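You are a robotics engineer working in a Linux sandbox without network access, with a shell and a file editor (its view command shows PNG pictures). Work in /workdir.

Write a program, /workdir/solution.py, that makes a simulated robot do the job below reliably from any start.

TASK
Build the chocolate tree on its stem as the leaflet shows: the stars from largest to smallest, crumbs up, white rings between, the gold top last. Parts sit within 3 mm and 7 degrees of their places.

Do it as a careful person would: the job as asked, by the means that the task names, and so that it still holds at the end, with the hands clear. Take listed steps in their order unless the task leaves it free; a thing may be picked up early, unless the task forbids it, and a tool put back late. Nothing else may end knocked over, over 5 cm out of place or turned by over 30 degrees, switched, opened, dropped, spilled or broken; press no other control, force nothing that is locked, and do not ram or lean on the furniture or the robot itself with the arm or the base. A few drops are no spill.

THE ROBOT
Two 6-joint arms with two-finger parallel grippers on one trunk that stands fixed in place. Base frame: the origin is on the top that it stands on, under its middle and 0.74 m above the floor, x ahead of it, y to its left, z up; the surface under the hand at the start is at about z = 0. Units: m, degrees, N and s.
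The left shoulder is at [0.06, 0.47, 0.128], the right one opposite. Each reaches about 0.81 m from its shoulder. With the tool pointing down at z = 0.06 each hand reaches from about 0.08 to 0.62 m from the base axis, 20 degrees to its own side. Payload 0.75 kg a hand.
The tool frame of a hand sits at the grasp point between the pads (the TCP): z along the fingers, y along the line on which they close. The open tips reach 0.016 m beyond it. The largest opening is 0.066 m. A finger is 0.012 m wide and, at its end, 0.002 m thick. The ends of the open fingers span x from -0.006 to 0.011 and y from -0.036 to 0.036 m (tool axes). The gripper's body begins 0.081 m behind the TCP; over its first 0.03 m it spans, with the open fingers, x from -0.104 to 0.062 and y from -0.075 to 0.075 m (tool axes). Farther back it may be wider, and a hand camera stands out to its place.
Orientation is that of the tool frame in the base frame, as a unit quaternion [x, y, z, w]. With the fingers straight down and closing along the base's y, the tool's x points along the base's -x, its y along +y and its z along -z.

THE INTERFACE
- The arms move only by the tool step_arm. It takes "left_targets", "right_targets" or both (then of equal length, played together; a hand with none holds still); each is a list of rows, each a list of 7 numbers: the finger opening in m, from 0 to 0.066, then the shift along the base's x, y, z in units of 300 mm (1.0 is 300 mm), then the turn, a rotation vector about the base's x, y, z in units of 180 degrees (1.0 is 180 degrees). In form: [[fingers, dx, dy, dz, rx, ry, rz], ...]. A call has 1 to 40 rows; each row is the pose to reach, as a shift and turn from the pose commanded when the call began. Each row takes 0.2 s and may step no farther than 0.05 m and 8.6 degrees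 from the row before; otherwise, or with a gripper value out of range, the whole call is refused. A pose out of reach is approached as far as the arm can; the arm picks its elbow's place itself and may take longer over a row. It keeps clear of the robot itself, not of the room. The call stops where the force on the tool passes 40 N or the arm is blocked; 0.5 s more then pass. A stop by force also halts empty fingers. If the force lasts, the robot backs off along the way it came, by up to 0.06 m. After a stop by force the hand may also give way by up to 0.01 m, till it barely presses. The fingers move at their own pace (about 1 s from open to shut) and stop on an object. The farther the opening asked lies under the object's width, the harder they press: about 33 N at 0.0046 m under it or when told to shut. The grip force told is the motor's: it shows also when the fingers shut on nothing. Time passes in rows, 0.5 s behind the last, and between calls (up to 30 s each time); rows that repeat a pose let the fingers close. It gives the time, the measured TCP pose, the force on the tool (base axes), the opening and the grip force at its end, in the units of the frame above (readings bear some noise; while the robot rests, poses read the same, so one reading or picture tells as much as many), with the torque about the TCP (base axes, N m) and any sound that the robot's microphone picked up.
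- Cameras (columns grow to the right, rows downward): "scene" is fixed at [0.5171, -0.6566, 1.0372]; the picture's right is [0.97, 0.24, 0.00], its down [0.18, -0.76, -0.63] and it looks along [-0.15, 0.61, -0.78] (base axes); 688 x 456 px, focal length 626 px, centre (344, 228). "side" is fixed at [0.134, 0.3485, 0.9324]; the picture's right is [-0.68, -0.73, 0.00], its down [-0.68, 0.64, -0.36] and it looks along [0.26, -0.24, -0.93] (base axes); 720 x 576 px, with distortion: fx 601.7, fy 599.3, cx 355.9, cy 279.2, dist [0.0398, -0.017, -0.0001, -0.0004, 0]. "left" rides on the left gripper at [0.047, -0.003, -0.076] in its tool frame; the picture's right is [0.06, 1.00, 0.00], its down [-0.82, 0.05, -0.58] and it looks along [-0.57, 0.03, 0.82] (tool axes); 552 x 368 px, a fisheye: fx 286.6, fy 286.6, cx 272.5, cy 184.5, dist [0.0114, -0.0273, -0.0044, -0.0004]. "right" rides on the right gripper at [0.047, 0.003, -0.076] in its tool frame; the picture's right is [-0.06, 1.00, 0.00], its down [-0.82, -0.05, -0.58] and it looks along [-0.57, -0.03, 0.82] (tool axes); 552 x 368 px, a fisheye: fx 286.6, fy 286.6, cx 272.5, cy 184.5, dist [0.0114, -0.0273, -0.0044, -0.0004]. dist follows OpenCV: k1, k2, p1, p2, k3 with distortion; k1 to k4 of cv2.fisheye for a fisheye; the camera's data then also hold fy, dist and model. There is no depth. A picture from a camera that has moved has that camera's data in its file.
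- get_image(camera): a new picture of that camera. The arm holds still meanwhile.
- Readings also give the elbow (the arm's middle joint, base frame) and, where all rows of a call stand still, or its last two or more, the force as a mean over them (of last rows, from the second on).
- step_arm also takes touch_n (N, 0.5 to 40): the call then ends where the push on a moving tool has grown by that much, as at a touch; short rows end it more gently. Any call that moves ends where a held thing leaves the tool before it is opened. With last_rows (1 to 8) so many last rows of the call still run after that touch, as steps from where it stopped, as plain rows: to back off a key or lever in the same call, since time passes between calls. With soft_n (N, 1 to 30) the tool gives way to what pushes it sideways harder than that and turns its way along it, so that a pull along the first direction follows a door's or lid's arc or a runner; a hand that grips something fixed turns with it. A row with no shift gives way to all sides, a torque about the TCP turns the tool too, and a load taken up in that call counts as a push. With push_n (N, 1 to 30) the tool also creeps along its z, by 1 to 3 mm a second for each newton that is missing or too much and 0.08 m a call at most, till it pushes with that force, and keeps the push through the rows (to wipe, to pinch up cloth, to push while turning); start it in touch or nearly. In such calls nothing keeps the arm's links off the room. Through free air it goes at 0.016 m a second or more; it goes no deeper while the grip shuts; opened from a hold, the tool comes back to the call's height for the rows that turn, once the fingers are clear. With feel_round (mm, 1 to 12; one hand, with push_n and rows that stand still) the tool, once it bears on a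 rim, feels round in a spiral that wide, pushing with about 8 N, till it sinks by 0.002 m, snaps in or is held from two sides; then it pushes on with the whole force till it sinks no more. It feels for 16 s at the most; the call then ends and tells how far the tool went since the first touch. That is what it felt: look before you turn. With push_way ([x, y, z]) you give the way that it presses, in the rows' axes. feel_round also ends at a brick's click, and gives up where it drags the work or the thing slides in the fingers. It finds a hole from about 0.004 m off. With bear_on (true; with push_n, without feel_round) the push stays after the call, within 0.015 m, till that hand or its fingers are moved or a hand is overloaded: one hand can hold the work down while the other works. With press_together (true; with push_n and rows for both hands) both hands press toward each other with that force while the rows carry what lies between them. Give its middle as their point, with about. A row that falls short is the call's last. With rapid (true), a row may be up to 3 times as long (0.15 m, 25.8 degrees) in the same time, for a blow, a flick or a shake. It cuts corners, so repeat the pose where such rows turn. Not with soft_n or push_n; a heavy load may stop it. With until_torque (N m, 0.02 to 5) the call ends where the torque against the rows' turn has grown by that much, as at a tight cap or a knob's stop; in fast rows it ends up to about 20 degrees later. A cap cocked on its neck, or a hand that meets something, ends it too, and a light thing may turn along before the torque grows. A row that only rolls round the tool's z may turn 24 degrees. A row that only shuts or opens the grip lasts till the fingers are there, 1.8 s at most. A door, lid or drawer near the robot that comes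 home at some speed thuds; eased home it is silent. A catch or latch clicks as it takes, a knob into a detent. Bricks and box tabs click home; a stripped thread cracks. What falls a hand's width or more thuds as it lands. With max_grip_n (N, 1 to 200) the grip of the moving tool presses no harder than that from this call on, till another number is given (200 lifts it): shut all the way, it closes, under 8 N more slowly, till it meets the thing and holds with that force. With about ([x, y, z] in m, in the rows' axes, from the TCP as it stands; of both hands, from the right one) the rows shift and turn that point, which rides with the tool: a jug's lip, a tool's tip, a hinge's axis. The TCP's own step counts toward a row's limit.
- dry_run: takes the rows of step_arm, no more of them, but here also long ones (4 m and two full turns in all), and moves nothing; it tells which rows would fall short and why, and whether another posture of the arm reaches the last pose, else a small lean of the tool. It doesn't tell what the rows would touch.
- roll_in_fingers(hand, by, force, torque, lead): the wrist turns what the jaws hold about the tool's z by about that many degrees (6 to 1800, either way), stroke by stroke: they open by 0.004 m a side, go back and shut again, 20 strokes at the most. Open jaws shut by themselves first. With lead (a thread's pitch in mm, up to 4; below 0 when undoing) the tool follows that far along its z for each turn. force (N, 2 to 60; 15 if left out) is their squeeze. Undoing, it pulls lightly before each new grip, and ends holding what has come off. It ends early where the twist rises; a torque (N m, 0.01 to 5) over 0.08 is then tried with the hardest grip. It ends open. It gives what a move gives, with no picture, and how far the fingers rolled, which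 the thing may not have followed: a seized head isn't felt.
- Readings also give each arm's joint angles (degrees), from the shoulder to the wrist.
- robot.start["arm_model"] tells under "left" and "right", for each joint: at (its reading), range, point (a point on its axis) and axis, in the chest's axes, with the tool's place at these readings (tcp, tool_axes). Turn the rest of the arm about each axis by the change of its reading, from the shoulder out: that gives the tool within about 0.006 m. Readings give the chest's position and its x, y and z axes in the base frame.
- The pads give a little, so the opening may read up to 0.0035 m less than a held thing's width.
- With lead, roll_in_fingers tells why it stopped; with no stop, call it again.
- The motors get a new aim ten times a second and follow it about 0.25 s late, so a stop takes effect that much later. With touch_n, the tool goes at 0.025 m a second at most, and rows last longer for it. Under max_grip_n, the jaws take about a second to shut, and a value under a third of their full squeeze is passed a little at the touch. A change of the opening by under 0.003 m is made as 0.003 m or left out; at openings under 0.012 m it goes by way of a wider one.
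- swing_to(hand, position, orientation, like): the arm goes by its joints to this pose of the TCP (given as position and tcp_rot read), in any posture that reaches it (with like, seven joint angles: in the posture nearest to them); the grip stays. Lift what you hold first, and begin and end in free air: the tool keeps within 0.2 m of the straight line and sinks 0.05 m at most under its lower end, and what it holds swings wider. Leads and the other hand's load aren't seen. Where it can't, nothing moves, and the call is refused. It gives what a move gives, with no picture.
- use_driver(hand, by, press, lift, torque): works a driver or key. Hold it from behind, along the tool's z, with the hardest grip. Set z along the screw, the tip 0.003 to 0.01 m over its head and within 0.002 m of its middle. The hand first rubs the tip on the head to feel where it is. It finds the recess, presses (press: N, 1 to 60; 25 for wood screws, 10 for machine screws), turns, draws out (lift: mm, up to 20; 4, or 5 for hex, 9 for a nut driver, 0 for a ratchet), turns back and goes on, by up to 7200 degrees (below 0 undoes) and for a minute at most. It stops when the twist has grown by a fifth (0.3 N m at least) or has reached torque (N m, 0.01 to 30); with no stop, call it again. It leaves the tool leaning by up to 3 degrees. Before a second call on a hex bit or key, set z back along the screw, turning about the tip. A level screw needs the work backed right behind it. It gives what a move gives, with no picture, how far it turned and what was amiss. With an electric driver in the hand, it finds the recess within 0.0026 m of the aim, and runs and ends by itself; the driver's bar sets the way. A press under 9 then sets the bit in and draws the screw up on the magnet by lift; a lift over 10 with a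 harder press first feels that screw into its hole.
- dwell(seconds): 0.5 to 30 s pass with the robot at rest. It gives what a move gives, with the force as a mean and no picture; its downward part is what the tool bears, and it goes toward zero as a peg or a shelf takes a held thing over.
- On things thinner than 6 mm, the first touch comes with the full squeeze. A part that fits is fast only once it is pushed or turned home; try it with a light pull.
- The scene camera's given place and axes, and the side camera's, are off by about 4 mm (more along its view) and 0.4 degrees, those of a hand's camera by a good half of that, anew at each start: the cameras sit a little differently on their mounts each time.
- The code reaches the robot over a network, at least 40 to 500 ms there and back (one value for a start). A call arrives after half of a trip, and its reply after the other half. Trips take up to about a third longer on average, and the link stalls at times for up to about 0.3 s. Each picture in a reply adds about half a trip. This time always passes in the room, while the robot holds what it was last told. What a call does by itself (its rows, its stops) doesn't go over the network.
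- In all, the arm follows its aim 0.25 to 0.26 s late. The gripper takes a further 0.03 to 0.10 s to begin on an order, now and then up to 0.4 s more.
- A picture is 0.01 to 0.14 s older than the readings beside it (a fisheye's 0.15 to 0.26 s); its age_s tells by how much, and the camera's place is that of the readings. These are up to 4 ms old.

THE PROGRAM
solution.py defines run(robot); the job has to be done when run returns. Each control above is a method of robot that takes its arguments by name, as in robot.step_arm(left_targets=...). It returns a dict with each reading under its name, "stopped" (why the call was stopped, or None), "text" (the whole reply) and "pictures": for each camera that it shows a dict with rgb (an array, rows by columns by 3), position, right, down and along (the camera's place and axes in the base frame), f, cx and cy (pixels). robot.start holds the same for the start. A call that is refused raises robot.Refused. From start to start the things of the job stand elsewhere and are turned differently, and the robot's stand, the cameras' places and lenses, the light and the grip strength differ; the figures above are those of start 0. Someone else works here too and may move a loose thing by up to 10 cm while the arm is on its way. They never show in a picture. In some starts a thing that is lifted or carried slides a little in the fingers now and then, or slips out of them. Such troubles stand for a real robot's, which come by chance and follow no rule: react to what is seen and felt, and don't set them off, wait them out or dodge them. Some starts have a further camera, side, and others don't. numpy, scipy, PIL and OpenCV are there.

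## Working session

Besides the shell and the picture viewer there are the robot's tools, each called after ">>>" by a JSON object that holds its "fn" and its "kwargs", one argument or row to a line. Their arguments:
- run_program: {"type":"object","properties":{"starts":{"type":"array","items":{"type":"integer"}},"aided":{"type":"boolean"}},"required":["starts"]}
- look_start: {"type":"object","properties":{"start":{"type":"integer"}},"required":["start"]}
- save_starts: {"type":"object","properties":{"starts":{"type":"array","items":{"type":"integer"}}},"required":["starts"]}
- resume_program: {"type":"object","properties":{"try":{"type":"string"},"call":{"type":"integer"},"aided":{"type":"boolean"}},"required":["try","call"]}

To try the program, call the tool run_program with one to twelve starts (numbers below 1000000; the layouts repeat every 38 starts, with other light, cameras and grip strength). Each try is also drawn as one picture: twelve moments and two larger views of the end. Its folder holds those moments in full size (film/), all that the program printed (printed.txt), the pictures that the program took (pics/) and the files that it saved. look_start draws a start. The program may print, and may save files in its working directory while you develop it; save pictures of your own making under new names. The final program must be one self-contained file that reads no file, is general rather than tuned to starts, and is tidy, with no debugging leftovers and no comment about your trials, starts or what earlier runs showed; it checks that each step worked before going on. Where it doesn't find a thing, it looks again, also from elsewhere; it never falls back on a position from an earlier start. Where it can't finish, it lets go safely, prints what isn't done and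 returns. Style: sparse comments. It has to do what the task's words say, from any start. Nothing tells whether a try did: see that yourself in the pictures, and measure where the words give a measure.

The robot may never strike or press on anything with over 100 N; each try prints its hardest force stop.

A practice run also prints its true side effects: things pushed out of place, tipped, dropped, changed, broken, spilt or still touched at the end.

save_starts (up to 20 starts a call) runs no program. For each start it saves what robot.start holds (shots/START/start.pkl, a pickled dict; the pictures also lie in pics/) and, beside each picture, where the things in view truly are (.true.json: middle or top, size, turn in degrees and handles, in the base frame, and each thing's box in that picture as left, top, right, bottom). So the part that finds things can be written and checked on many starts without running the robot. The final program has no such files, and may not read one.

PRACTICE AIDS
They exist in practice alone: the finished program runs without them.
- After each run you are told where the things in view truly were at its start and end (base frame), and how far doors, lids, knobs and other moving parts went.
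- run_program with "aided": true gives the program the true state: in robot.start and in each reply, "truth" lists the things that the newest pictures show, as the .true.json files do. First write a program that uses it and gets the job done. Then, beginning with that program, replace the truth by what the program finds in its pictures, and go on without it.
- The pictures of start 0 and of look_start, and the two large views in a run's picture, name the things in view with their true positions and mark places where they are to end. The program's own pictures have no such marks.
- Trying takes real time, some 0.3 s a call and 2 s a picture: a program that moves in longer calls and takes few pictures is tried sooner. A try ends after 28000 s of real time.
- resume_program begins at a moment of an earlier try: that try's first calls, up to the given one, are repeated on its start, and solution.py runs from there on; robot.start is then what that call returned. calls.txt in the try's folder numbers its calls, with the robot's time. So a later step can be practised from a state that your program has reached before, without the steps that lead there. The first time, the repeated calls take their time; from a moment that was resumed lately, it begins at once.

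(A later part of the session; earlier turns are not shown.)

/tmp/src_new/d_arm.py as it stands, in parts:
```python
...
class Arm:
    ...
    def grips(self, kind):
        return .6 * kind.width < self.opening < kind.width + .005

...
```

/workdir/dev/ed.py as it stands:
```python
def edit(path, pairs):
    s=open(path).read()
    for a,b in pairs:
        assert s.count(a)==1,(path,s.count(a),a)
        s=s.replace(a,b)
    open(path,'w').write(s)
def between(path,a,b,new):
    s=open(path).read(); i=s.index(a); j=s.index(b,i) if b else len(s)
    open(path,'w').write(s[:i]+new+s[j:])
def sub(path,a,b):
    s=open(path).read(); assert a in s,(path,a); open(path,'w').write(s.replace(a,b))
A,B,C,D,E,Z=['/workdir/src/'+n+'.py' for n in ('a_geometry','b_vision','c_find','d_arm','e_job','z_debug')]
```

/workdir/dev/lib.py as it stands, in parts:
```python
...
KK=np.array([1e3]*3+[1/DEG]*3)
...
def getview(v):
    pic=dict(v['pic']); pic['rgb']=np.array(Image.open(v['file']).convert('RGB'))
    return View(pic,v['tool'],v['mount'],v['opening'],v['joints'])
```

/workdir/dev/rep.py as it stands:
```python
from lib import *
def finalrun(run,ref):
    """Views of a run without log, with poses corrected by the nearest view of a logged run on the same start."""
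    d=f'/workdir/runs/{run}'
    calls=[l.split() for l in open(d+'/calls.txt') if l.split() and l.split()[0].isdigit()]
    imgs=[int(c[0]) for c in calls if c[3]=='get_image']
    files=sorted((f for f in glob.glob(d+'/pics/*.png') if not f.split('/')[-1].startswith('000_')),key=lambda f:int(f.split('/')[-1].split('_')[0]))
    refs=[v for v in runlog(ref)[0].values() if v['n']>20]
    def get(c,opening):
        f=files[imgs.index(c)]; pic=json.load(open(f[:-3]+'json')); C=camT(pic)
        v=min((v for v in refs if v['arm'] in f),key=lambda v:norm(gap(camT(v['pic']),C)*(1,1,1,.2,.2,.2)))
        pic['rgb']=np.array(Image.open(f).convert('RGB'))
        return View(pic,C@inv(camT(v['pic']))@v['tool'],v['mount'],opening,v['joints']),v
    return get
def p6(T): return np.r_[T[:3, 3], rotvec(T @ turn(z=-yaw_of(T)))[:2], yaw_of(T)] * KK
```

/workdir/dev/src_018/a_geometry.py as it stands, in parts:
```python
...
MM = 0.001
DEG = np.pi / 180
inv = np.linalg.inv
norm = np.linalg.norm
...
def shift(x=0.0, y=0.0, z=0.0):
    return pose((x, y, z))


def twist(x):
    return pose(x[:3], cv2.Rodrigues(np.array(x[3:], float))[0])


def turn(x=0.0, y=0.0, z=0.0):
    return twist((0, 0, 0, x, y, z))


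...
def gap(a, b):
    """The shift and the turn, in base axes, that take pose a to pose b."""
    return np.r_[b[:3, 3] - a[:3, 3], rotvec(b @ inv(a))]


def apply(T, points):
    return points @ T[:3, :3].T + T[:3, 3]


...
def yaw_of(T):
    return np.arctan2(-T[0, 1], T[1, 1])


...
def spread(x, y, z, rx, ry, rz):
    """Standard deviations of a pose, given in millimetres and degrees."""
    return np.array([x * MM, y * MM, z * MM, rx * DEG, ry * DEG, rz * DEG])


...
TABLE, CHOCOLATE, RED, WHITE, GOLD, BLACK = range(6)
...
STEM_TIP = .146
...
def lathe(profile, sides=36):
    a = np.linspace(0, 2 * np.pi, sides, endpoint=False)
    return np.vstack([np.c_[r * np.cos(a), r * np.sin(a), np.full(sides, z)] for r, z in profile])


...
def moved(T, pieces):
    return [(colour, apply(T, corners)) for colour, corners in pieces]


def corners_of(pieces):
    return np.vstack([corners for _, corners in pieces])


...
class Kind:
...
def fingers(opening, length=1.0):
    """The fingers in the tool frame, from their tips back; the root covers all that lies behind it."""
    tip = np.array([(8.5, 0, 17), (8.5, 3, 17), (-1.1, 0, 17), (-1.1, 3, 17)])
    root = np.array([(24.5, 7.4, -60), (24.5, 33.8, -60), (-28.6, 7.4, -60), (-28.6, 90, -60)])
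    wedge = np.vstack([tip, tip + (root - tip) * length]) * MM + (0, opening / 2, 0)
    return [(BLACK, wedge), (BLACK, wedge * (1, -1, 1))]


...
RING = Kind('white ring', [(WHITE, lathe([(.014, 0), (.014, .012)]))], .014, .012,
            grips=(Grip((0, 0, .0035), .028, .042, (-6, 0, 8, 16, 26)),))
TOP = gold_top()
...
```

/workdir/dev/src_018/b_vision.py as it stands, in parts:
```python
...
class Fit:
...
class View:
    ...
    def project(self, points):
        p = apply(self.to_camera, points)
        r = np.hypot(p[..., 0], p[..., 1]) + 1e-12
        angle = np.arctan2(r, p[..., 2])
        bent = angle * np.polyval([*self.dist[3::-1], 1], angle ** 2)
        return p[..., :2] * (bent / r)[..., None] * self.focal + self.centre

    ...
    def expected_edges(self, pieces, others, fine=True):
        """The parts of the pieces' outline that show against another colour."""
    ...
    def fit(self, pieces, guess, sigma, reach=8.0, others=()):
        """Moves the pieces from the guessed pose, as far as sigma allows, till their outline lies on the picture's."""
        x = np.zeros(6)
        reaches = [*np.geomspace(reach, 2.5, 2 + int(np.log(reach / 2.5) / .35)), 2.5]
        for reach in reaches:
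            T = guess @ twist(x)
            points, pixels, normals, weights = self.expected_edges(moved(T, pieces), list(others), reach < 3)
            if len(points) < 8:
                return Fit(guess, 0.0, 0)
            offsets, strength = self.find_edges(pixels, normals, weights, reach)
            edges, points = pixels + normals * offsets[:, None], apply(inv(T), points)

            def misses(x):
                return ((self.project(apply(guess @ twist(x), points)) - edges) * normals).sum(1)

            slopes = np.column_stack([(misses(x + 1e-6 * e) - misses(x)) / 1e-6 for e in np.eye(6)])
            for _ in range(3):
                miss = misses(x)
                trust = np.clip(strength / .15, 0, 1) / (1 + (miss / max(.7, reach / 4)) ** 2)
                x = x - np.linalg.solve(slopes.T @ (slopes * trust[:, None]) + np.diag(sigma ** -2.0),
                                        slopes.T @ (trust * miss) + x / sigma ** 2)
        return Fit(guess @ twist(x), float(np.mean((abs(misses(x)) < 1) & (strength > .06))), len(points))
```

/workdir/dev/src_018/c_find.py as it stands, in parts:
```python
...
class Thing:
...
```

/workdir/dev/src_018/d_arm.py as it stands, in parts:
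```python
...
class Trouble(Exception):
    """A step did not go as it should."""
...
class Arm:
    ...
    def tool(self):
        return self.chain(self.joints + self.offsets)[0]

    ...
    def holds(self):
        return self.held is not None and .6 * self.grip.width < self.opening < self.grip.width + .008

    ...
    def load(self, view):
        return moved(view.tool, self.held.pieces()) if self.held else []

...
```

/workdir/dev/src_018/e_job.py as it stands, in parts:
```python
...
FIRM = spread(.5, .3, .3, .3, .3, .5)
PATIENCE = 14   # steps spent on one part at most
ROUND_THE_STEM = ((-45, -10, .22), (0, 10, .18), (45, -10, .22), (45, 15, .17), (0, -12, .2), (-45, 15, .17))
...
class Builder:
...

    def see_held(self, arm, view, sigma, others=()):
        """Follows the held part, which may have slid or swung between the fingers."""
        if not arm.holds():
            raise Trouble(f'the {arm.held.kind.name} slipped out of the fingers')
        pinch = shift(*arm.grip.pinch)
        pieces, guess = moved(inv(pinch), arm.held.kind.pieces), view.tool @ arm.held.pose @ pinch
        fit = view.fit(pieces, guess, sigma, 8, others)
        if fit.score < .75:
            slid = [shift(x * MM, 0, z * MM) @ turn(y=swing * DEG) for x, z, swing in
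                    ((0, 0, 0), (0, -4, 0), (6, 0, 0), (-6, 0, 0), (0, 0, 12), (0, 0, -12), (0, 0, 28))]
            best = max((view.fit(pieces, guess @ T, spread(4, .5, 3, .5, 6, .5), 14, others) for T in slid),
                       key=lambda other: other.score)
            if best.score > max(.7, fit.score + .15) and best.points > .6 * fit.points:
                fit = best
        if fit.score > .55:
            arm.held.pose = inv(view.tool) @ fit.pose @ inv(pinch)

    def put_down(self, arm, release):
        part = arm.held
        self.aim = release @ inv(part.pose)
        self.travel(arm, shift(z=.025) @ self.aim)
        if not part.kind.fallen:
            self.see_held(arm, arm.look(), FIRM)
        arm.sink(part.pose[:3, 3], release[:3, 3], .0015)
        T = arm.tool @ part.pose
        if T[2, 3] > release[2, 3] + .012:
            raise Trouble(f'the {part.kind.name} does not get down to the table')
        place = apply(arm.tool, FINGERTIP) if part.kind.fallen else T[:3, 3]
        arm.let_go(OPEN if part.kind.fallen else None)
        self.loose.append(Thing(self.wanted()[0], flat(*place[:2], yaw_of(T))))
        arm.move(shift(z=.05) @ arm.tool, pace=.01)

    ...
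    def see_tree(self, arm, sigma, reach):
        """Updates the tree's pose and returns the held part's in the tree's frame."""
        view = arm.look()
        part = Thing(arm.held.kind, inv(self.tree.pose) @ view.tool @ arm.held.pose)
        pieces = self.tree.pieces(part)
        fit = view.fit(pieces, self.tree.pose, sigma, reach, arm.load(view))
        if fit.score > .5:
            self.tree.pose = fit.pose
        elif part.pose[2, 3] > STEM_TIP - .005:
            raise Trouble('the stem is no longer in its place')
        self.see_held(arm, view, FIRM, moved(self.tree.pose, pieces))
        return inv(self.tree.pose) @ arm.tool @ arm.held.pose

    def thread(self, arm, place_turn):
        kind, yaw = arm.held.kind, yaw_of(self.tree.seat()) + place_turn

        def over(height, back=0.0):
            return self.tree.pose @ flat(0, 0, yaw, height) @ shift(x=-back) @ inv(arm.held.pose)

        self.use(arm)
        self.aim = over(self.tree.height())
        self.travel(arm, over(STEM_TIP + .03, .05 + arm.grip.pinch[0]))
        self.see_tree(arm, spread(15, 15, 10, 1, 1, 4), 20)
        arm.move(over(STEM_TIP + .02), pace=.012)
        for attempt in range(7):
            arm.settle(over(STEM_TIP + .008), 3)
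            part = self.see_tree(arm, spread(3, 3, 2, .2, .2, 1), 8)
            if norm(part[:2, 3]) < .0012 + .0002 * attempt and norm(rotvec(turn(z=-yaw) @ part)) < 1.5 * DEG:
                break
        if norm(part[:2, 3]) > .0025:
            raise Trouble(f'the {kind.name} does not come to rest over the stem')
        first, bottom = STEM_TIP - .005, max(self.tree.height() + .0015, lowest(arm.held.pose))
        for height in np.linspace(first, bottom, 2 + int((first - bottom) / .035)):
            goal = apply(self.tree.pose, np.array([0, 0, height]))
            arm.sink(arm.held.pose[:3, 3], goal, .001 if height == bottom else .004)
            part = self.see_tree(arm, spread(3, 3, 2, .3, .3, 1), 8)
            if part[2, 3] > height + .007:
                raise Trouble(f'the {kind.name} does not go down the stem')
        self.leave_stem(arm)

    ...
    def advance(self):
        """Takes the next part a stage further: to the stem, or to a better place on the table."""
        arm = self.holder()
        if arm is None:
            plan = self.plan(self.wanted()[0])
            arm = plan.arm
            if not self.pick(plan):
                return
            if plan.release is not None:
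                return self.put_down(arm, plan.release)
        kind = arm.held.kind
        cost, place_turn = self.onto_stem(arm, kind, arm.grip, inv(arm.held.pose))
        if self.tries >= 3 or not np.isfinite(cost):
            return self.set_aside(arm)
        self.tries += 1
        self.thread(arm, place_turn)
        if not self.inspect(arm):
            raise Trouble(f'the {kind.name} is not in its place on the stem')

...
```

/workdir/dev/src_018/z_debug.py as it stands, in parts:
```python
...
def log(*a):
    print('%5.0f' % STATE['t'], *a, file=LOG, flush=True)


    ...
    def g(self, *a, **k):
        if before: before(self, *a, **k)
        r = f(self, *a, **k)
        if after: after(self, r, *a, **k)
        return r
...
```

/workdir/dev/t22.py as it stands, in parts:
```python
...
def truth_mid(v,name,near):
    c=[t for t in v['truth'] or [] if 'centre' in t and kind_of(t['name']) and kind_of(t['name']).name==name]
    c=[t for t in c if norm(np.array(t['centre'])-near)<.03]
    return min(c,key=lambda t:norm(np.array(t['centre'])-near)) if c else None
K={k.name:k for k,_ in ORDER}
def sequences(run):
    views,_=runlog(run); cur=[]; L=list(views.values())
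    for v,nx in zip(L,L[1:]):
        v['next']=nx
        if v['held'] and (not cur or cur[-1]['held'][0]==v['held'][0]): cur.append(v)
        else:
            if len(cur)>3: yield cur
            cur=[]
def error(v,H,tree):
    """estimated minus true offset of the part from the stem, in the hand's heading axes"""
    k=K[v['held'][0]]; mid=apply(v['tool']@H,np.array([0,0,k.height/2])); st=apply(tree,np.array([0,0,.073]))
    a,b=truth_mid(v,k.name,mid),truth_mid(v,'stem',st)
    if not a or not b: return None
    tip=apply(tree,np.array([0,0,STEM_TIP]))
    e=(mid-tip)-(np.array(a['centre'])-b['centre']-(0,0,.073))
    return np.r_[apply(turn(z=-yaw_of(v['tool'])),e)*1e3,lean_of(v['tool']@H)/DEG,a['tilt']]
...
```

```bash
cd /workdir/dev; cat > t23.py <<'EOF'
from t22 import *
st=collections.defaultdict(list)
for d in sorted(sum((glob.glob(f'/workdir/runs/{p}_start*') for p in sys.argv[1:]),[])):
    run=d.split('/')[-1]
    for seq in sequences(run):
        for i,v in enumerate(seq[:-1]):
            a,b=v['held'][1],v['next']['held'][1]; k=K[v['held'][0]]; g=gap(v['tool']@a,v['tool']@b)
            if norm(g[:3])>.0017 and k not in (TOP,):
                R=turn(z=-yaw_of(v['tool'])); P=inv(v['next']['tree'])@v['tool']@b
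                to=inv(v['mount']); pa,pb=(apply(to@T,corners_of(k.pieces)) for T in (a,b)); px=286*norm(pa[:,:2]/pa[:,2:]-pb[:,:2]/pb[:,2:],axis=1)
                e0,e1=error(v,a,v['next']['tree']),error(v,b,v['next']['tree'])
                print(run,v['n'],i,k.name[:8],'z%.0f'%(P[2,3]*1e3),np.round(np.r_[apply(R,g[:3])*1e3,apply(R,g[3:])/DEG],1),'px %.1f'%np.median(px),e0 is not None and np.round(e0[:3],1),e1 is not None and np.round(e1[:3],1))
        pre=[v for v in seq[:-1] if (P:=inv(v['next']['tree'])@v['tool']@v['next']['held'][1])[2,3]>STEM_TIP+.002 and norm(P[:2,3])<.003]
        if pre and (e:=error(pre[-1],pre[-1]['next']['held'][1],pre[-1]['next']['tree'])) is not None:
            v=pre[-1]; st[len(v['stack'])].append(np.r_[e[:3],v['next']['tree'][2,3]*1e3,(v['tool']@v['next']['held'][1])[2,3]*1e3-truth_mid(v,v['held'][0],(v['tool']@v['next']['held'][1])[:3,3])['centre'][2]*1e3+K[v['held'][0]].height*500])
for k in sorted(st): print(k,len(st[k]),np.mean(st[k],0),np.std(st[k],0))
EOF
python3 t23.py 014 015 016 017 020
```

```text
014_start20 61 0 white ri z31 [ 1.4 -0.5  2.1  0.2  0.1  0.4] px 5.8 [-5.  -1.6  2.3] [-3.6 -2.1  4.4]
014_start21 62 0 medium s z36 [ 1.6 -0.3  1.2 -0.2  2.4 -0.6] px 5.7 [-3.5  1.  -0.1] [-1.6  0.7  1.1]
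014_start21 90 0 small st z19 [ 1.7  0.1  0.   0.  -0.9  0.1] px 4.7 [-3.3 -0.7  0.6] [-1.6 -0.6  0.6]
014_start27 23 1 largest  z172 [ 0.5 -0.1 -4.2 -0.2  3.5 -0.2] px 6.7 [ 0.2 -0.2  4.6] [ 1.  -0.3  0.4]
014_start27 33 1 white ri z173 [-0.1 -0.  -3.3 -0.   0.1 -0. ] px 3.5 [-1.4  0.6  4.1] [-1.5  0.6  0.8]
014_start27 64 1 medium s z174 [-0.1 -0.4 -2.6 -0.   3.6 -0.7] px 4.5 [-0.4  0.5  2.9] [-0.2  0.1  0.3]
014_start27 75 2 white ri z150 [ 0.3  0.1 -2.8  0.  -1.3 -0. ] px 4.7 [-1.2  0.1  3.8] [-1.   0.1  1. ]
014_start28 73 0 medium s z36 [ 1.  -2.  -0.3  0.5  0.1  1.4] px 6.2 [-4.6  1.8  0.4] [-3.6 -0.2  0.1]
014_start28 74 1 medium s z172 [-1.5  1.9 -1.5 -3.2 11.4 -1.6] px 10.7 [-0.3 -2.2  1.6] [-0.7 -0.  -0.1]
014_start28 101 0 white ri z32 [ 0.1  0.2  2.5  0.1 -0.2 -0.4] px 3.2 [-1.7  1.3  0.9] [-1.7  1.5  3.4]
014_start29 63 0 white ri z21 [ 0.7 -1.   1.7  0.1 -0.   0.2] px 4.6 [-4.1  0.6 -0.9] [-3.4 -0.4  0.8]
014_start31 101 0 white ri z27 [ 0.4  1.1  1.5 -0.1 -0.7 -0.1] px 4.5 [-4.  -0.6  1.7] [-3.7  0.5  3.2]
014_start32 99 0 white ri z31 [-0.1 -0.7  2.1 -0.2  0.3 -0.4] px 2.7 [-0.7 -0.4  1.5] [-0.8 -1.   3.6]
014_start33 32 0 white ri z27 [ 2.  -0.4  2.3  0.   0.1  0.3] px 7.9 [-3.3  0.8 -0. ] [-1.3  0.3  2.3]
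014_start34 43 0 large st z28 [ 1.9  0.1  0.8  0.1 -1.  -0.7] px 4.7 [-1.7 -1.1  1.3] [ 0.1 -1.   2.2]
014_start35 88 0 white ri z33 [ 0.3 -0.   2.1  0.1 -0.4 -0.2] px 3.6 [-2.   0.9  2. ] [-1.8  0.9  4.1]
015_start12 79 0 white ri z33 [-0.7 -0.   1.8  0.2  0.4  0. ] px 0.8 [-2.5 -0.4  1.3] [-3.1 -0.4  3.1]
015_start12 90 1 small st z176 [ 2.7 -0.7 -0.3  0.2 -0.1  1.9] px 7.8 [-7.2 -3.2  2. ] [-4.5 -3.9  1.6]
015_start13 68 1 medium s z172 [ 0.3  0.8 -2.9 -0.3  3.2  1.5] px 5.0 [-1.1 -0.7  3.8] [-0.4  0.1  0.8]
015_start13 87 0 small st z36 [-0.5  0.3  1.7  0.2 -0.6  0.3] px 2.2 [-6.3 -2.2 -3.9] [-6.8 -1.9 -2.2]
015_start13 89 2 small st z151 [ 1.8  0.2 -0.6  0.2  3.4 -0.5] px 5.5 [-1.9 -0.1  1.4] [0.2 0.  0.8]
015_start14 101 0 smallest z30 [ 0.3  0.7  1.6  0.1 -0.1 -0.8] px 3.4 [-1.4 -0.6 -1.1] [-1.1  0.1  0.4]
015_start19 92 0 white ri z30 [ 0.6  0.8  2.6 -0.2  0.1 -0.4] px 5.0 [-3.5  0.3 -0.7] [-2.9  1.1  1.9]
015_start20 55 0 white ri z31 [ 1.3 -0.3  1.4  0.1  0.1 -0.1] px 4.8 [-3.8 -1.1  2.9] [-2.4 -1.4  4.3]
015_start20 101 0 white ri z27 [ 0.9 -0.4  1.6  0.2  0.1  0.5] px 4.0 [-2.8  0.6  2.6] [-1.8  0.2  4.2]
015_start29 56 2 large st z151 [ 3.8 -0.1 -3.  -0.3 -0.8 -0.1] px 3.3 [-0.5 -0.1  1.1] [ 3.2 -0.2 -1.9]
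015_start29 59 5 large st z118 [-4.  -0.   2.9  0.1  1.3  0.3] px 3.2 [ 4.6 -0.3 -2.1] [ 0.7 -0.3  0.8]
015_start31 43 0 large st z30 [ 1.1 -1.5  1.  -0.1 -0.9 -1.6] px 5.7 [-1.1  2.5  0.2] [-0.1  1.   1.3]
015_start31 119 0 smallest z33 [ 1.3 -0.3  1.3 -0.1 -0.5  0.1] px 4.7 [-0.8  0.8 -0.5] [0.4 0.5 0.9]
015_start33 42 0 large st z22 [ 1.9 -0.5  1.4  0.3 -1.1  0.1] px 5.5 [-2.5 -0.8  1.5] [-0.7 -1.3  2.9]
015_start36 89 2 small st z151 [ 0.6  0.  -4.3 -0.1 -4.9 -0.1] px 5.7 [-1.3  0.1  5. ] [-1.1  0.1  0.7]
015_start36 90 3 small st z147 [ 0.8  0.  -4.1  0.1 -3.   0. ] px 3.8 [-2.1  0.   4.7] [-1.5  0.   0.5]
015_start36 91 4 small st z145 [  1.7   0.2   2.    0.5 -10.4  -0.2] px 5.9 [-2.6 -0.7 -0.6] [-1.9 -0.5  1.3]
016_start43 33 0 white ri z29 [ 0.8 -2.4  1.1  0.2 -0.2  0.5] px 7.7 [-5.5  1.5  0.4] [-4.7 -1.   1.4]
016_start43 109 0 small st z21 [ 0.9 -0.7  1.8 -0.3 -0.9  0. ] px 4.8 [ 1.  -0.  -0.5] [ 1.8 -0.7  1.3]
016_start43 128 0 smallest z28 [ 1.8 -0.   0.7  0.2 -0.8 -0. ] px 5.6 [-4.7 -1.9 -0.9] [-3.  -1.9 -0.3]
016_start45 67 1 medium s z175 [ 0.1  0.2 -2.6  0.1  3.1  0. ] px 4.1 [-1.1  0.8  3.6] [-0.7  0.9  1.1]
016_start45 81 0 white ri z28 [2.  0.8 2.2 0.  0.1 0.5] px 8.1 [-1.3 -0.6 -0.1] [0.7 0.2 2.1]
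016_start45 105 0 white ri z27 [ 0.6  1.   1.4 -0.   0.   0.1] px 4.0 [-2.2 -1.2  1.3] [-1.7 -0.2  2.7]
016_start46 23 1 largest  z174 [ 0.7 -0.1 -3.  -0.1  1.8 -0.2] px 4.6 [ 0.3 -0.6  3.8] [ 1.1 -0.7  0.8]
016_start46 92 0 small st z21 [ 1.   1.7 -0.4  0.1 -1.  -0.2] px 4.8 [-1.1 -0.8  1.2] [-0.2  0.8  0.9]
016_start46 93 1 small st z189 [-1.7  0.  -0.4  0.   0.4 -0.2] px 4.9 [2.3 0.3 1.1] [0.6 0.4 0.7]
016_start50 69 0 white ri z38 [-1.1 -0.3  2.   0.2  0.3  0.2] px 1.8 [-0.4  2.3  4.9] [-1.5  1.9  6.9]
016_start53 42 0 large st z19 [ 1.8 -0.2  0.5 -0.2 -0.7 -0.1] px 3.5 [-1.4  2.2  3.8] [0.3 2.1 4.3]
016_start55 25 2 largest  z152 [-0.   0.3 -3.6 -0.2  3.8  0.5] px 6.4 [0.5 0.4 4.9] [0.8 0.8 1.3]
016_start55 29 6 largest  z78 [ 5.  -0.3 -2.4 -0.3  2.8 -0.3] px 5.7 [-0.4 -0.5  0.9] [ 4.9 -0.7 -1.6]
016_start55 48 4 large st z119 [ 0.   0.1  5.9 -0.  -8.1  0. ] px 10.2 [-2.  -0.1 -4.9] [-2.8 -0.   1. ]
016_start55 84 1 small st z175 [  2.6  -0.2  -3.3  -0.3 -10.5   0.6] px 5.7 [-3.4 -0.4  3.9] [-1.9 -0.6  0.5]
016_start67 22 0 largest  z31 [ 0.3  0.7 -4.3  0.1  2.9  0. ] px 7.2 [-0.3 -1.7  3.9] [ 0.3 -1.  -0.4]
016_start67 42 0 large st z23 [ 0.9 -0.5 -3.8 -0.6  2.9 -0.4] px 5.4 [ 0.4 -2.8  4.7] [ 1.6 -3.2  0.9]
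016_start67 43 1 large st z178 [-0.3 -0.  -3.3 -0.   4.5 -0.1] px 5.9 [-0.  -0.3  3.5] [ 0.1 -0.3  0.3]
016_start67 98 0 white ri z27 [ 2.   0.2  2.6  0.   0.1 -0.4] px 8.1 [-4.5 -1.   0.1] [-2.5 -0.7  2.7]
016_start67 108 1 smallest z177 [ 1.8 -0.2  0.1  0.2  0.1  0.8] px 5.1 [-3.6  0.1  0.5] [-1.8 -0.1  0.6]
016_start74 51 0 white ri z26 [ 1.  -0.4  1.7 -0.  -0.8 -0.3] px 5.3 [-2.1  1.6 -0.3] [-1.2  1.2  1.4]
017_start10 106 0 white ri z27 [ 0.3 -0.9  2.   0.4  0.3  1.4] px 3.8 [-1.3  1.4  0.6] [-0.9  0.5  2.7]
017_start11 42 0 white ri z23 [ 0.5  0.5  1.6 -0.3  0.1  0. ] px 3.4 [-1.6  1.5 -0.1] [-1.1  2.1  1.5]
017_start16 32 1 largest  z175 [-0.2  0.2 -2.2 -0.1  1.7  0.3] px 4.2 [-0.4 -0.6  4.2] [-0.5 -0.4  2. ]
017_start16 67 5 large st z82 [ 1.6  0.1 -3.9 -0.2  4.1  0. ] px 6.4 [-0.2  0.4  2.9] [ 1.8  0.5 -1. ]
017_start16 87 3 medium s z142 [ 0.1  0.2 -2.4  0.   2.9  0.3] px 3.7 [-0.9 -1.4  3.6] [-0.5 -1.2  1.1]
017_start16 97 4 white ri z120 [-2.6  0.1  2.6  0.1  4.2  0. ] px 1.9 [ 0.6  0.  -1.9] [-1.6  0.1  0.7]
017_start18 23 1 largest  z172 [ 0.3 -0.1 -4.6 -0.2  4.2 -0.2] px 7.3 [-1.  -0.6  5. ] [-0.3 -0.7  0.4]
017_start18 74 0 white ri z27 [ 0.1  0.   2.2  0.1  0.3 -0.2] px 2.3 [-0.2  0.   1.8] [-0.1  0.   3.9]
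017_start2 80 0 white ri z33 [ 1.  -0.   1.7  0.1 -0.1  0.1] px 4.3 [-2.1 -1.9  2.8] [-1.1 -1.9  4.5]
017_start2 130 0 white ri z31 [ 0.2  0.5  2.3 -0.   0.1  0.2] px 3.2 [-0.6 -1.4  2.7] [-0.4 -0.8  5.1]
017_start21 56 0 white ri z25 [ 0.7 -0.5  1.5  0.4  0.   0.1] px 3.7 [-3.8  0.1 -0. ] [-3.  -0.4  1.5]
017_start21 156 0 smallest z27 [ 2.1  0.1  0.4  0.3 -0.5 -0.1] px 5.9 [-1.8 -0.7 -0.4] [ 0.2 -0.6  0. ]
017_start28 53 0 white ri z34 [-1.1  0.5  1.2  0.2  0.3 -0.1] px 2.4 [ 1.9 -4.1  2.8] [ 0.9 -3.6  4. ]
017_start28 68 0 medium s z30 [ 1.4 -0.2  2.   0.2 -1.4  0.3] px 5.6 [-1.1 -0.2  0.3] [ 0.1 -0.4  2.3]
017_start3 43 0 white ri z27 [ 1.3  0.1  3.3 -0.1  0.3  0.5] px 6.6 [ 3.4  0.3 -1.9] [4.6 0.4 1.4]
017_start3 131 1 smallest z177 [ 1.9 -0.3 -0.1  0.   0.   0.8] px 5.1 [-1.8 -0.1  0. ] [ 0.1 -0.4 -0.1]
017_start9 121 1 small st z180 [ 1.7 -0.1 -0.4 -0.2  0.7  0.8] px 4.6 [-2.8  1.8  0. ] [-1.   1.7 -0.4]
020_start161 104 1 white ri z184 [-0.3  0.  -3.4  0.  -2.2  0. ] px 6.6 [-3.   0.8  6.2] [-3.5  0.8  2.8]
020_start161 112 0 smallest z31 [ 2.1 -0.3  0.9 -0.1 -1.1 -1.4] px 6.6 [ 0.7  3.3 -1. ] [ 2.7  3.  -0. ]
020_start173 66 1 medium s z172 [ 2.8  0.3 -2.8  0.3 -1.7 -0.2] px 1.9 [-0.7  0.5  1.6] [ 2.   0.8 -1.2]
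020_start173 70 5 medium s z113 [-2.7 -0.3  1.6  0.  -1.9 -0. ] px 2.6 [ 2.9  0.2 -2.1] [ 0.1 -0.1 -0.5]
0 49 [-0.24 -0.07  1.45 -0.48  0.96] [0.64 0.48 0.42 0.39 0.52]
1 48 [-0.94 -0.1   1.95  0.12  2.07] [0.85 0.55 0.36 0.52 0.58]
2 48 [-0.21  0.12  1.18 -0.52  0.65] [0.99 0.5  0.61 0.49 0.81]
3 48 [-0.99  0.02  1.9   0.22  2.12] [0.81 0.45 0.35 0.48 0.56]
4 48 [-0.92 -0.04  1.26 -0.15  1.1 ] [1.05 0.52 0.57 0.41 0.75]
5 47 [-1.25 -0.04  1.74  0.4   2.14] [0.88 0.62 0.35 0.44 0.58]
6 48 [-0.03  0.04  0.24  0.31  0.55] [0.74 0.68 0.43 0.52 0.59]
7 46 [-1.19  0.06  1.74  0.42  2.16] [0.84 0.5  0.46 0.48 0.58]
8 46 [0.04 0.11 0.12 0.34 0.46] [0.55 0.53 0.43 0.5  0.59]
```

```bash
cd /workdir/dev; cat > t24.py <<'EOF'
# for every look with a held part: the firm fit, the refits and how far each moves the visible outline
from t22 import *
def drift(view,pieces,a,b,others):
    pts=view.expected_edges(moved(b,pieces),list(others))[0]
    if len(pts)==0: return 0
    return norm((view.project(pts)-view.project(apply(a@inv(b),pts))).mean(0))
rows=[]
runs=sorted(sum((glob.glob(f'/workdir/runs/{p}_start*') for p in ('014','015','016','017','018','020')),[]))[int(sys.argv[1])::2]
for d in runs:
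    run=d.split('/')[-1]; fits=pickle.load(open(d+'/log.pkl','rb'))[1]
    held={f[0]:f for f in fits if f[1]=='see_held'}; trees={f[0] for f in fits if f[1]=='see_tree'}
    for seq in sequences(run):
        for i,v in enumerate(seq):
            if v['n'] not in trees or v['n'] not in held or v['held'][0] not in K: continue
            k=K[v['held'][0]]; f=held[v['n']]; z=(v['tool']@v['held'][1])[2,3]
            row=dict(run=run,n=v['n'],kind=k.name,z=z,score=f[4],i=i)
            if f[4]<.8 or v['next']['held'] and norm(gap(v['held'][1],v['next']['held'][1])[:3])>.001:
                view=getview(v); others=f[3]; pinch=shift(*k.grips[0].pinch)
                pieces,guess=moved(inv(pinch),k.pieces),view.tool@v['held'][1]@pinch
                fit=view.fit(pieces,guess,FIRM,8,others)
                slid=[shift(x*MM,0,z*MM)@turn(y=s*DEG) for x,z,s in ((0,0,0),(0,-4,0),(6,0,0),(-6,0,0),(0,0,12),(0,0,-12),(0,0,28))]
                re=[view.fit(pieces,guess@T,spread(4,.5,3,.5,6,.5),14,others) for T in slid]
                err=lambda T:error(v,inv(view.tool)@T@inv(pinch),v['next']['tree'])
                row.update(e0=err(guess),fits=[(r.score,r.points,drift(view,pieces,guess,r.pose,others),gap(np.eye(4),inv(guess)@r.pose)*KK,err(r.pose)) for r in [fit]+re])
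            rows.append(row)
pickle.dump(rows,open(f'r24_{sys.argv[1]}.pkl','wb'))
EOF
(OMP_NUM_THREADS=1 python3 t24.py 0 & OMP_NUM_THREADS=1 python3 t24.py 1; wait); cat > t25.py <<'EOF'
import pickle,numpy as np,collections
np.set_printoptions(suppress=True,linewidth=220,precision=1)
rows=sum((pickle.load(open(f'r24_{k}.pkl','rb')) for k in (0,1)),[])
print(len(rows),sum('fits' in r for r in rows))
for r in rows:
    if 'fits' not in r: continue
    f=r['fits'][0]; b=max(r['fits'][1:],key=lambda x:x[0]); acc=f[0]<.75 and b[0]>max(.7,f[0]+.15) and b[1]>.6*f[1]
    if acc or f[0]<.56 or f[2]>2.5:
        E=lambda e:'-' if e is None else e[:3]
        print(r['run'][:3]+r['run'][9:],r['n'],r['kind'][:8],'z%.0f'%(r['z']*1e3),'firm %.2f n%d d%.1f'%f[:3],'best %.2f n%d d%.1f'%b[:3],b[3][[0,2,4]],'ACC' if acc else '   ',E(r['e0']),E(f[4]),E(b[4]))
EOF
python3 t25.py
```

```text
3021 163
01428 56 large st z115 firm 0.87 n86 d2.6 best 1.00 n87 d3.2 [ 0.2 -0.2 -2.5]     [-1.9  0.4 -0.2] [-2.1  0.2  1.4] [-1.8  0.2  1.2]
01428 74 medium s z175 firm 0.40 n291 d7.7 best 0.92 n263 d7.0 [-0.4  4.8 11.5] ACC [-0.3 -2.2  1.6] [-0.9  0.4  1.9] [-0.7 -0.  -0.1]
01428 94 medium s z111 firm 0.86 n59 d2.7 best 1.00 n58 d3.1 [ 1.8 -2.  -2.6]     [-2.3 -0.5 -0.2] [-1.6 -0.1  0.5] [-0.8 -0.  -0.8]
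01430 70 medium s z108 firm 0.83 n52 d3.8 best 1.00 n57 d4.8 [ 2.5 -3.1 -4.6]     [-2.9  0.2  0.2] [-1.6 -0.1  1.1] [-0.8 -0.1 -0.4]
01432 28 largest  z49 firm 0.60 n63 d0.0 best 0.77 n62 d0.3 [ 2.  -3.3 -2.1] ACC [-1.5  0.4  1.2] [-1.5  0.4  1.1] [ 0.4  0.5 -0.6]
01512 90 small st z176 firm 0.84 n187 d7.4 best 0.90 n184 d7.5 [ 2.9 -0.7 -0.5]     [-7.2 -3.2  2. ] [-4.5 -3.9  1.6] [-4.3 -3.9  1.3]
01512 92 small st z139 firm 0.63 n142 d1.6 best 0.95 n142 d1.1 [-0.8  0.9  6.2] ACC [-0.2 -1.9 -0.1] [-0.8 -1.8 -0. ] [-0.6 -1.8  0.9]
01512 93 small st z121 firm 0.20 n115 d1.4 best 0.62 n142 d12.0 [-1.6 11.3  5.1]     [  1.2   0.6 -11.8] [  1.7   0.3 -11.8] [ 1.4 -0.  -0.5]
01512 94 small st z90 firm 0.12 n49 d1.7 best 0.44 n34 d19.3 [-6.9  0.6 -4.9]     [  1.8  -0.1 -21.4] [  2.4  -0.1 -21.4] [ -5.3   0.7 -20. ]
01514 28 largest  z49 firm 0.53 n60 d1.1 best 0.86 n49 d2.9 [ 9.3 -0.5  5.4] ACC [-1.2  0.2  0.9] [-1.3  0.6  0.7] [ 8.2  0.2 -3.6]
01520 69 medium s z111 firm 0.65 n204 d0.9 best 0.97 n201 d0.5 [-0.2  4.1  5.9] ACC [-0.4 -0.6 -0.3] [-0.6 -0.5 -0.6] [-0.5 -0.6  0.5]
01529 56 large st z153 firm 0.72 n65 d0.4 best 0.91 n64 d0.8 [ 3.8 -3.6 -0.8] ACC [-0.5 -0.1  1.1] [-0.4 -0.1  0.9] [ 3.2 -0.2 -1.9]
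01529 59 large st z115 firm 0.73 n83 d1.7 best 0.94 n82 d0.9 [-3.9  3.8  1.3] ACC [ 4.6 -0.3 -2.1] [ 3.  -0.2 -1.9] [ 0.7 -0.3  0.8]
01645 67 medium s z177 firm 0.48 n62 d4.3 best 0.98 n53 d5.3 [ 0.3 -0.8  3.1] ACC [-1.1  0.8  3.6] [-2.1  0.7  2.1] [-0.7  0.9  1.1]
01655 25 largest  z155 firm 0.27 n82 d4.8 best 0.85 n80 d7.2 [ 0.2 -0.8  3.8] ACC [0.5 0.4 4.9] [-0.5  1.   3.2] [0.8 0.8 1.3]
01655 29 largest  z80 firm 0.65 n55 d0.1 best 0.89 n55 d0.7 [ 5.2 -0.3  2.8] ACC [-0.4 -0.5  0.9] [-0.3 -0.5  0.8] [ 4.9 -0.7 -1.6]
01655 48 large st z112 firm 0.41 n81 d0.7 best 1.00 n89 d12.0 [ 0.   0.7 -8.1] ACC [-2.  -0.1 -4.9] [-2.   0.2 -4.8] [-2.8 -0.   1. ]
01655 84 small st z179 firm 0.49 n191 d3.1 best 0.98 n193 d2.2 [  2.2  -3.4 -10.5] ACC [-3.4 -0.4  3.9] [-2.2 -0.7  2.9] [-1.9 -0.6  0.5]
01666 77 medium s z156 firm 0.69 n238 d1.5 best 0.97 n236 d1.2 [-0.3  1.9  3.7] ACC [-0.5 -0.7  2.1] [-0.7 -0.8  1.4] [-0.6 -0.7  1.9]
01710 47 largest  z47 firm 0.69 n67 d1.1 best 0.92 n51 d1.7 [4.3 1.2 3.8] ACC [-1.5 -0.   0.3] [-1.6  0.4  0.5] [ 2.9  0.5 -1.4]
01716 32 largest  z176 firm 0.81 n90 d4.3 best 1.00 n89 d4.9 [-0.2 -0.3  2.8]     [-0.4 -0.6  4.2] [-0.5 -0.4  2. ] [-0.5 -0.4  1.8]
01716 67 large st z86 firm 0.65 n52 d5.2 best 1.00 n48 d7.0 [ 1.8 -1.2  4.1] ACC [-0.2  0.4  2.9] [-1.9  0.5  1.3] [ 1.8  0.5 -1. ]
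01716 87 medium s z144 firm 0.63 n76 d3.8 best 1.00 n74 d4.1 [ 0.3 -0.8  2.9] ACC [-0.9 -1.4  3.6] [-1.3 -1.   1.9] [-0.5 -1.2  1.1]
01716 97 white ri z118 firm 0.69 n59 d0.7 best 1.00 n59 d0.4 [-2.4  2.6  4.2] ACC [ 0.6  0.  -1.9] [-0.1  0.  -1.4] [-1.6  0.1  0.7]
0173 131 smallest z178 firm 0.98 n108 d4.9 best 1.00 n108 d5.0 [ 1.9 -0.2  0.3]     [-1.8 -0.1  0. ] [ 0.1 -0.4 -0.1] [ 0.2 -0.4 -0.2]
018122 95 medium s z175 firm 0.16 n69 d3.9 best 1.00 n70 d5.1 [ 0.3 -0.8  3.6] ACC - - -
018122 96 medium s z153 firm 0.48 n62 d4.3 best 1.00 n60 d5.1 [-0.1 -0.3  3.2] ACC - - -
020161 104 white ri z188 firm 0.50 n72 d5.4 best 1.00 n73 d6.3 [-0.6 -3.4 -2.2] ACC [-3.   0.8  6.2] [-4.7  0.7  5.2] [-3.5  0.8  2.8]
020161 113 smallest z177 firm 0.91 n95 d3.2 best 0.95 n94 d3.4 [-0.9 -0.7 -2.3]     [1.1 0.8 1.1] [0.  1.1 0.8] [0.1 1.1 0.4]
020173 66 medium s z174 firm 0.73 n52 d0.8 best 0.89 n54 d0.9 [ 2.8 -3.8 -1.7] ACC [-0.7  0.5  1.6] [-0.8  0.5  1.4] [ 2.   0.8 -1.2]
020173 67 medium s z153 firm 0.67 n51 d0.6 best 0.94 n48 d0.2 [1.5 0.8 1.8] ACC [ 2.5  0.4 -2.1] [ 2.6  0.3 -2. ] [ 4.1  0.4 -2.4]
020173 70 medium s z111 firm 0.66 n62 d0.4 best 0.97 n66 d1.1 [-2.7  0.6 -1.9] ACC [ 2.9  0.2 -2.1] [ 2.4  0.  -1.6] [ 0.1 -0.1 -0.5]
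01427 23 largest  z176 firm 0.48 n96 d1.3 best 0.99 n96 d6.4 [ 0.7 -1.7  3.5] ACC [ 0.2 -0.2  4.6] [ 0.1 -0.7  4.2] [ 1.  -0.3  0.4]
01427 33 white ri z177 firm 0.53 n62 d3.5 best 0.98 n58 d3.4 [-0.1 -3.3  0.1] ACC [-1.4  0.6  4.1] [-2.4  0.3  3.3] [-1.5  0.6  0.8]
01427 64 medium s z176 firm 0.41 n71 d1.6 best 0.90 n72 d5.0 [ 0.1 -0.5  3.6] ACC [-0.4  0.5  2.9] [-0.6  0.4  2.2] [-0.2  0.1  0.3]
01427 75 white ri z153 firm 0.51 n75 d3.8 best 0.88 n73 d4.5 [ 0.2 -2.8 -1.3] ACC [-1.2  0.1  3.8] [-2.3 -0.   3. ] [-1.   0.1  1. ]
01431 68 medium s z155 firm 0.63 n225 d1.7 best 0.97 n221 d1.3 [-0.3  2.5  4.6] ACC [-1.3  0.2  1.1] [-1.5  0.1  0.4] [-1.4  0.1  1.1]
01435 25 largest  z49 firm 0.70 n69 d0.7 best 0.98 n52 d1.3 [ 5.9 -0.1  3.2] ACC [-2.8  0.2  1.5] [-2.8  0.1  1.7] [ 3.2 -0.  -1.1]
01513 68 medium s z175 firm 0.46 n65 d4.3 best 1.00 n71 d5.1 [ 0.5 -1.2  3.2] ACC [-1.1 -0.7  3.8] [-1.8  0.3  2.5] [-0.4  0.1  0.8]
01513 89 small st z152 firm 0.73 n160 d4.1 best 0.95 n155 d4.3 [ 1.9 -0.6  3.4] ACC [-1.9 -0.1  1.4] [-0.1 -0.1  1. ] [0.2 0.  0.8]
01513 93 small st z100 firm 0.72 n61 d0.3 best 0.88 n81 d0.5 [-1.2  1.5 -4. ] ACC [1.3 1.1 0.3] [1.3 1.1 0.4] [-0.2  0.9  1.8]
01531 69 medium s z139 firm 0.60 n263 d1.2 best 0.95 n258 d0.8 [-0.4  4.7  6.5] ACC [-1.5 -0.5  0.5] [-1.8 -0.4  0.1] [-1.7 -0.5  1.5]
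01536 71 medium s z108 firm 0.93 n45 d2.7 best 0.96 n47 d3.0 [ 2.4 -3.2 -3.1]     [-0.3 -0.8  0. ] [ 0.3 -0.2  0.5] [ 1.9 -0.1 -1.4]
01536 80 white ri z137 firm 0.64 n76 d1.7 best 1.00 n74 d1.7 [-0.6 -0.3  8.1] ACC [-1.4 -0.2  1.4] [-1.8 -0.2  0.9] [-1.7 -0.2  1.2]
01536 89 small st z155 firm 0.56 n163 d4.9 best 1.00 n166 d5.7 [ 0.5 -4.3 -4.9] ACC [-1.3  0.1  5. ] [-2.4 -0.1  3.7] [-1.1  0.1  0.7]
01536 90 small st z152 firm 0.64 n151 d4.4 best 0.99 n155 d3.9 [ 0.8 -4.1 -3. ] ACC [-2.1  0.   4.7] [-3.4  0.2  3.7] [-1.5  0.   0.5]
01536 91 small st z144 firm 0.38 n149 d5.0 best 1.00 n148 d5.5 [  1.3   2.  -10.4] ACC [-2.6 -0.7 -0.6] [-0.7 -0.2 -0. ] [-1.9 -0.5  1.3]
01536 104 small st z157 firm 0.61 n157 d2.2 best 0.97 n152 d2.0 [-0.5 -0.5  4.8] ACC [ 0.7 -0.5  1.5] [ 0.2 -0.4  0.9] [ 0.5 -0.5  1. ]
01646 23 largest  z176 firm 0.54 n108 d2.6 best 0.89 n105 d3.9 [ 0.7 -1.7  1.8] ACC [ 0.3 -0.6  3.8] [ 0.3 -0.7  2.2] [ 1.1 -0.7  0.8]
01646 44 large st z186 firm 0.90 n61 d3.1 best 1.00 n60 d3.5 [ 1.4 -1.5  1.4]     [ 0.4 -0.1  3.2] [ 0.  -0.2  2. ] [ 1.9 -0.2  0.8]
01646 93 small st z188 firm 0.96 n194 d4.7 best 0.96 n197 d4.7 [-1.7 -0.3  1.1]     [2.3 0.3 1.1] [0.6 0.4 0.7] [0.6 0.4 0.8]
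01667 43 large st z180 firm 0.41 n73 d1.4 best 1.00 n70 d6.8 [-0.1 -0.4  4.5] ACC [-0.  -0.3  3.5] [-0.6 -0.2  3.1] [ 0.1 -0.3  0.3]
01667 72 white ri z184 firm 0.91 n69 d3.2 best 1.00 n68 d3.5 [-0.4 -2.  -1.3]     [-2.3  0.5  5.3] [-3.1  0.5  4.5] [-2.7  0.5  3.3]
01667 86 small st z184 firm 0.74 n196 d4.9 best 0.96 n187 d5.1 [1.7 0.1 4.3] ACC [-3.2  0.  -0.4] [-1.4  0.6 -0.7] [-1.3  0.6 -0.3]
01667 108 smallest z177 firm 0.90 n108 d4.9 best 0.92 n104 d4.9 [1.8 0.1 1. ]     [-3.6  0.1  0.5] [-1.8 -0.1  0.6] [-1.7 -0.1  0.6]
01674 85 medium s z154 firm 0.53 n68 d0.7 best 0.56 n68 d0.8 [ 0.3 -0.7 -0. ]     [-0.8  0.3  0.6] [-0.9  0.1  0.4] [-0.6  0.1 -0. ]
01711 38 largest  z49 firm 0.70 n64 d0.5 best 0.92 n51 d1.0 [ 5.9 -2.1  1.5] ACC [-0.4  0.1  1.1] [-0.5  0.3  1.2] [ 5.5  0.4 -2.1]
01718 23 largest  z176 firm 0.52 n88 d1.8 best 0.72 n85 d7.9 [ 0.6 -1.5  4.2] ACC [-1.  -0.6  5. ] [-1.1 -1.3  5.3] [-0.3 -0.7  0.4]
01718 118 small st z187 firm 0.73 n196 d3.7 best 0.97 n195 d3.8 [ 1.4 -0.1  4.7] ACC [-2.4  1.5  0.2] [-0.9  1.2 -0.1] [-0.7  1.3  0.1]
0174 28 largest  z113 firm 0.34 n71 d0.4 best 0.89 n83 d13.5 [ 1.1 -0.2 -7.4] ACC [-1.1 -0.2 -4.1] [-1.1 -0.1 -4. ] [-0.7  0.5  1.1]
0179 121 small st z182 firm 0.78 n185 d4.4 best 0.97 n184 d4.4 [ 1.7 -0.3  3.7]     [-2.8  1.8  0. ] [-1.   1.7 -0.4] [-0.9  1.7 -0.3]
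018121 23 largest  z185 firm 0.64 n91 d2.3 best 0.91 n89 d3.5 [ 0.4 -1.1  1.7] ACC - - -
018121 45 large st z174 firm 0.94 n64 d3.1 best 1.00 n62 d3.4 [ 1.1 -1.5  1.3]     - - -
018126 65 medium s z154 firm 0.28 n54 d0.9 best 0.96 n53 d5.5 [ 1.8 -2.5  2.7] ACC - - -
018126 84 small st z176 firm 0.88 n181 d5.5 best 0.89 n180 d5.6 [1.8 0.3 1.9]     - - -
018128 37 largest  z48 firm 0.56 n63 d1.3 best 0.75 n48 d2.4 [ 9.8 -1.7  4.7] ACC - - -
018131 24 largest  z153 firm 0.43 n84 d1.1 best 0.88 n80 d7.1 [ 0.1 -0.7  4.1] ACC - - -
018131 47 large st z115 firm 0.66 n80 d3.2 best 1.00 n76 d4.2 [ 0.8 -2.   1.9] ACC - - -
```

```bash
cd /workdir/dev; cat > /tmp/e.py <<'EOF'
import sys; sys.path.insert(0,'/workdir/dev')
from ed import *
between(E,"    def see_held(self","    def put_down(",'''    def see_held(self, arm, view, sigma, others=()):
        """Follows the held part, which may have slid or swung between the fingers. False if it has lost track."""
        if not arm.holds():
            raise Trouble(f'the {arm.held.kind.name} slipped out of the fingers')
        pinch, former = shift(*arm.grip.pinch), view.tool @ arm.held.pose
        pieces, guess = moved(inv(pinch), arm.held.kind.pieces), former @ pinch
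        fit = view.fit(pieces, guess, sigma, 8, others)
        if fit.score < .75:
            best = max((view.fit(pieces, guess @ T, spread(4, .5, 3, .5, 6, .5), 14, others) for T in SLIDES),
                       key=lambda other: other.score)
            # Distance shows too faintly to believe in a slide along the line of sight.
            believable = (norm(gap(former, best.pose @ inv(pinch))[:3]) < .002
                          or view.drift(pieces, guess, best.pose, others) > 2)
            if believable and best.score > max(.7, fit.score + .15) and best.points > .6 * fit.points:
                fit = best
        if fit.score > .55:
            arm.held.pose = inv(view.tool) @ fit.pose @ inv(pinch)
        return fit.score > .4

''')
edit(E,[("""PATIENCE = 14 ""","""SLIDES = [shift(x=6 * MM), shift(x=-6 * MM), shift(z=-4 * MM), *(turn(y=swing * DEG) for swing in range(-48, 25, 12))]
PATIENCE = 14 """),
("""        self.see_held(arm, view, FIRM, moved(self.tree.pose, pieces))
""","""        if not self.see_held(arm, view, FIRM, moved(self.tree.pose, pieces)):
            raise Trouble(f'the {part.kind.name} has shifted in the fingers')
"""),
("first, bottom = STEM_TIP - .005,","first, bottom = STEM_TIP - .010,"),
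("int((first - bottom) / .035)","int((first - bottom) / .025)"),
("self.tries >= 3","self.tries >= 2")])
edit(B,[("""        return Fit(guess @ twist(x), float(np.mean((abs(misses(x)) < 1) & (strength > .06))), len(points))
""","""        return Fit(guess @ twist(x), float(np.mean((abs(misses(x)) < 1) & (strength > .06))), len(points))

    def drift(self, pieces, before, after, others):
        \"\"\"By how many pixels the visible outline moves from one pose to the other.\"\"\"
        points, pixels, _, _ = self.expected_edges(moved(after, pieces), list(others))
        return norm((pixels - self.project(apply(before @ inv(after), points))).sum(0)) / max(len(points), 1)
""")])
EOF
python3 /tmp/e.py; python3 t21.py | grep -v "fit c"; cat > t26.py <<'EOF'
# replay see_held over the ring sequences with other radii
from t22 import *
class A: pass
b=Builder.__new__(Builder); st=collections.defaultdict(list)
for d in sorted(sum((glob.glob(f'/workdir/runs/{p}_start*') for p in sys.argv[1:]),[])):
    run=d.split('/')[-1]; fits=pickle.load(open(d+'/log.pkl','rb'))[1]; held={f[0]:f for f in fits if f[1]=='see_held'}
    for seq in sequences(run):
        if seq[0]['held'][0]!=RING.name: continue
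        pre=[i for i,v in enumerate(seq[:-1]) if (P:=inv(v['next']['tree'])@v['tool']@v['next']['held'][1])[2,3]>STEM_TIP+.002 and norm(P[:2,3])<.003]
        if not pre: continue
        use=[(v,getview(v)) for v in seq[:pre[-1]+1] if v['n'] in held]
        for name,prof in (('14',[(.014,0),(.014,.012)]),('14.2',[(.0142,0),(.0142,.012)]),('14.35',[(.01435,0),(.01435,.012)])):
            kind=Kind(RING.name,[(WHITE,lathe(prof))],.014,.012)
            arm=A(); arm.held=Thing(kind,seq[0]['held'][1]); arm.grip=RING.grips[0]; arm.holds=lambda:True
            for i,(v,view) in enumerate(use): b.see_held(arm,view,FIRM if i else spread(2,2,1,1,1,3),held[v['n']][3])
            e=error(v,arm.held.pose,v['next']['tree'])
            if e is not None: st[name].append(e[:3])
for k,l in st.items(): print(k,len(l),np.mean(l,0),np.std(l,0),np.sort(norm(np.array(l)[:,:2],axis=1))[-5:])
EOF
(OMP_NUM_THREADS=1 python3 t26.py 014 016 & OMP_NUM_THREADS=1 python3 t26.py 015 017; wait)
```

```text
medium star 4
251 part [   7.75   12.3   174.43   -1.03    0.22 -120.28] tree [330.38  93.63  -0.95   0.02  -0.15  92.77] tool [287.31 116.09 195.42  -5.85 -10.94 -27.09]
255 part [   1.6     2.4   158.59   -0.02    0.48 -120.33] tree [330.42  93.45  -0.7   -0.01  -0.14  92.67] tool [297.81 110.61 180.25  -6.18  -9.94 -27.22]
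257 part [   0.56    2.95  145.58    0.07    0.41 -120.37] tree [330.07  93.29  -0.64   0.07  -0.12  92.69] tool [297.32 109.09 167.42  -6.09  -9.8  -27.28]
263 part [   0.79    0.94  139.21  -30.74   18.72 -120.92] tree [324.07  99.14  -0.24   0.03  -0.05  93.24] tool [295.06 114.57 139.39  -6.91 -11.18 -26.86]
266 part [   0.81    1.1   139.46  -31.34   20.18 -120.67] tree [324.39 100.38  -0.47   0.18  -0.45  93.63] tool [293.81 114.84 137.57  -7.69 -11.85 -26.6 ]
297 part [  13.74   20.84  203.07  -30.67   18.27 -120.35] tree [314.7  106.26  -1.29   0.43   0.32  94.02] tool [265.74 130.75 201.56  -5.16 -10.   -26.14]
14 85 [-0.98 -0.    1.88] [0.79 0.53 0.34] [2.54 2.6  2.7  2.84 3.14]
14.2 85 [-0.52  0.01  0.79] [0.75 0.52 0.36] [1.92 2.08 2.18 2.42 2.51]
14.35 85 [-0.17  0.02 -0.02] [0.73 0.51 0.39] [1.51 1.64 1.87 2.08 2.12]
14 92 [-1.19 -0.06  1.8 ] [0.88 0.56 0.44] [3.18 3.22 3.22 3.24 3.3 ]
14.2 92 [-0.68 -0.05  0.76] [0.84 0.55 0.42] [2.5  2.61 2.77 2.82 2.91]
14.35 92 [-0.31 -0.04 -0.02] [0.82 0.54 0.44] [1.98 2.15 2.46 2.52 2.62]
```

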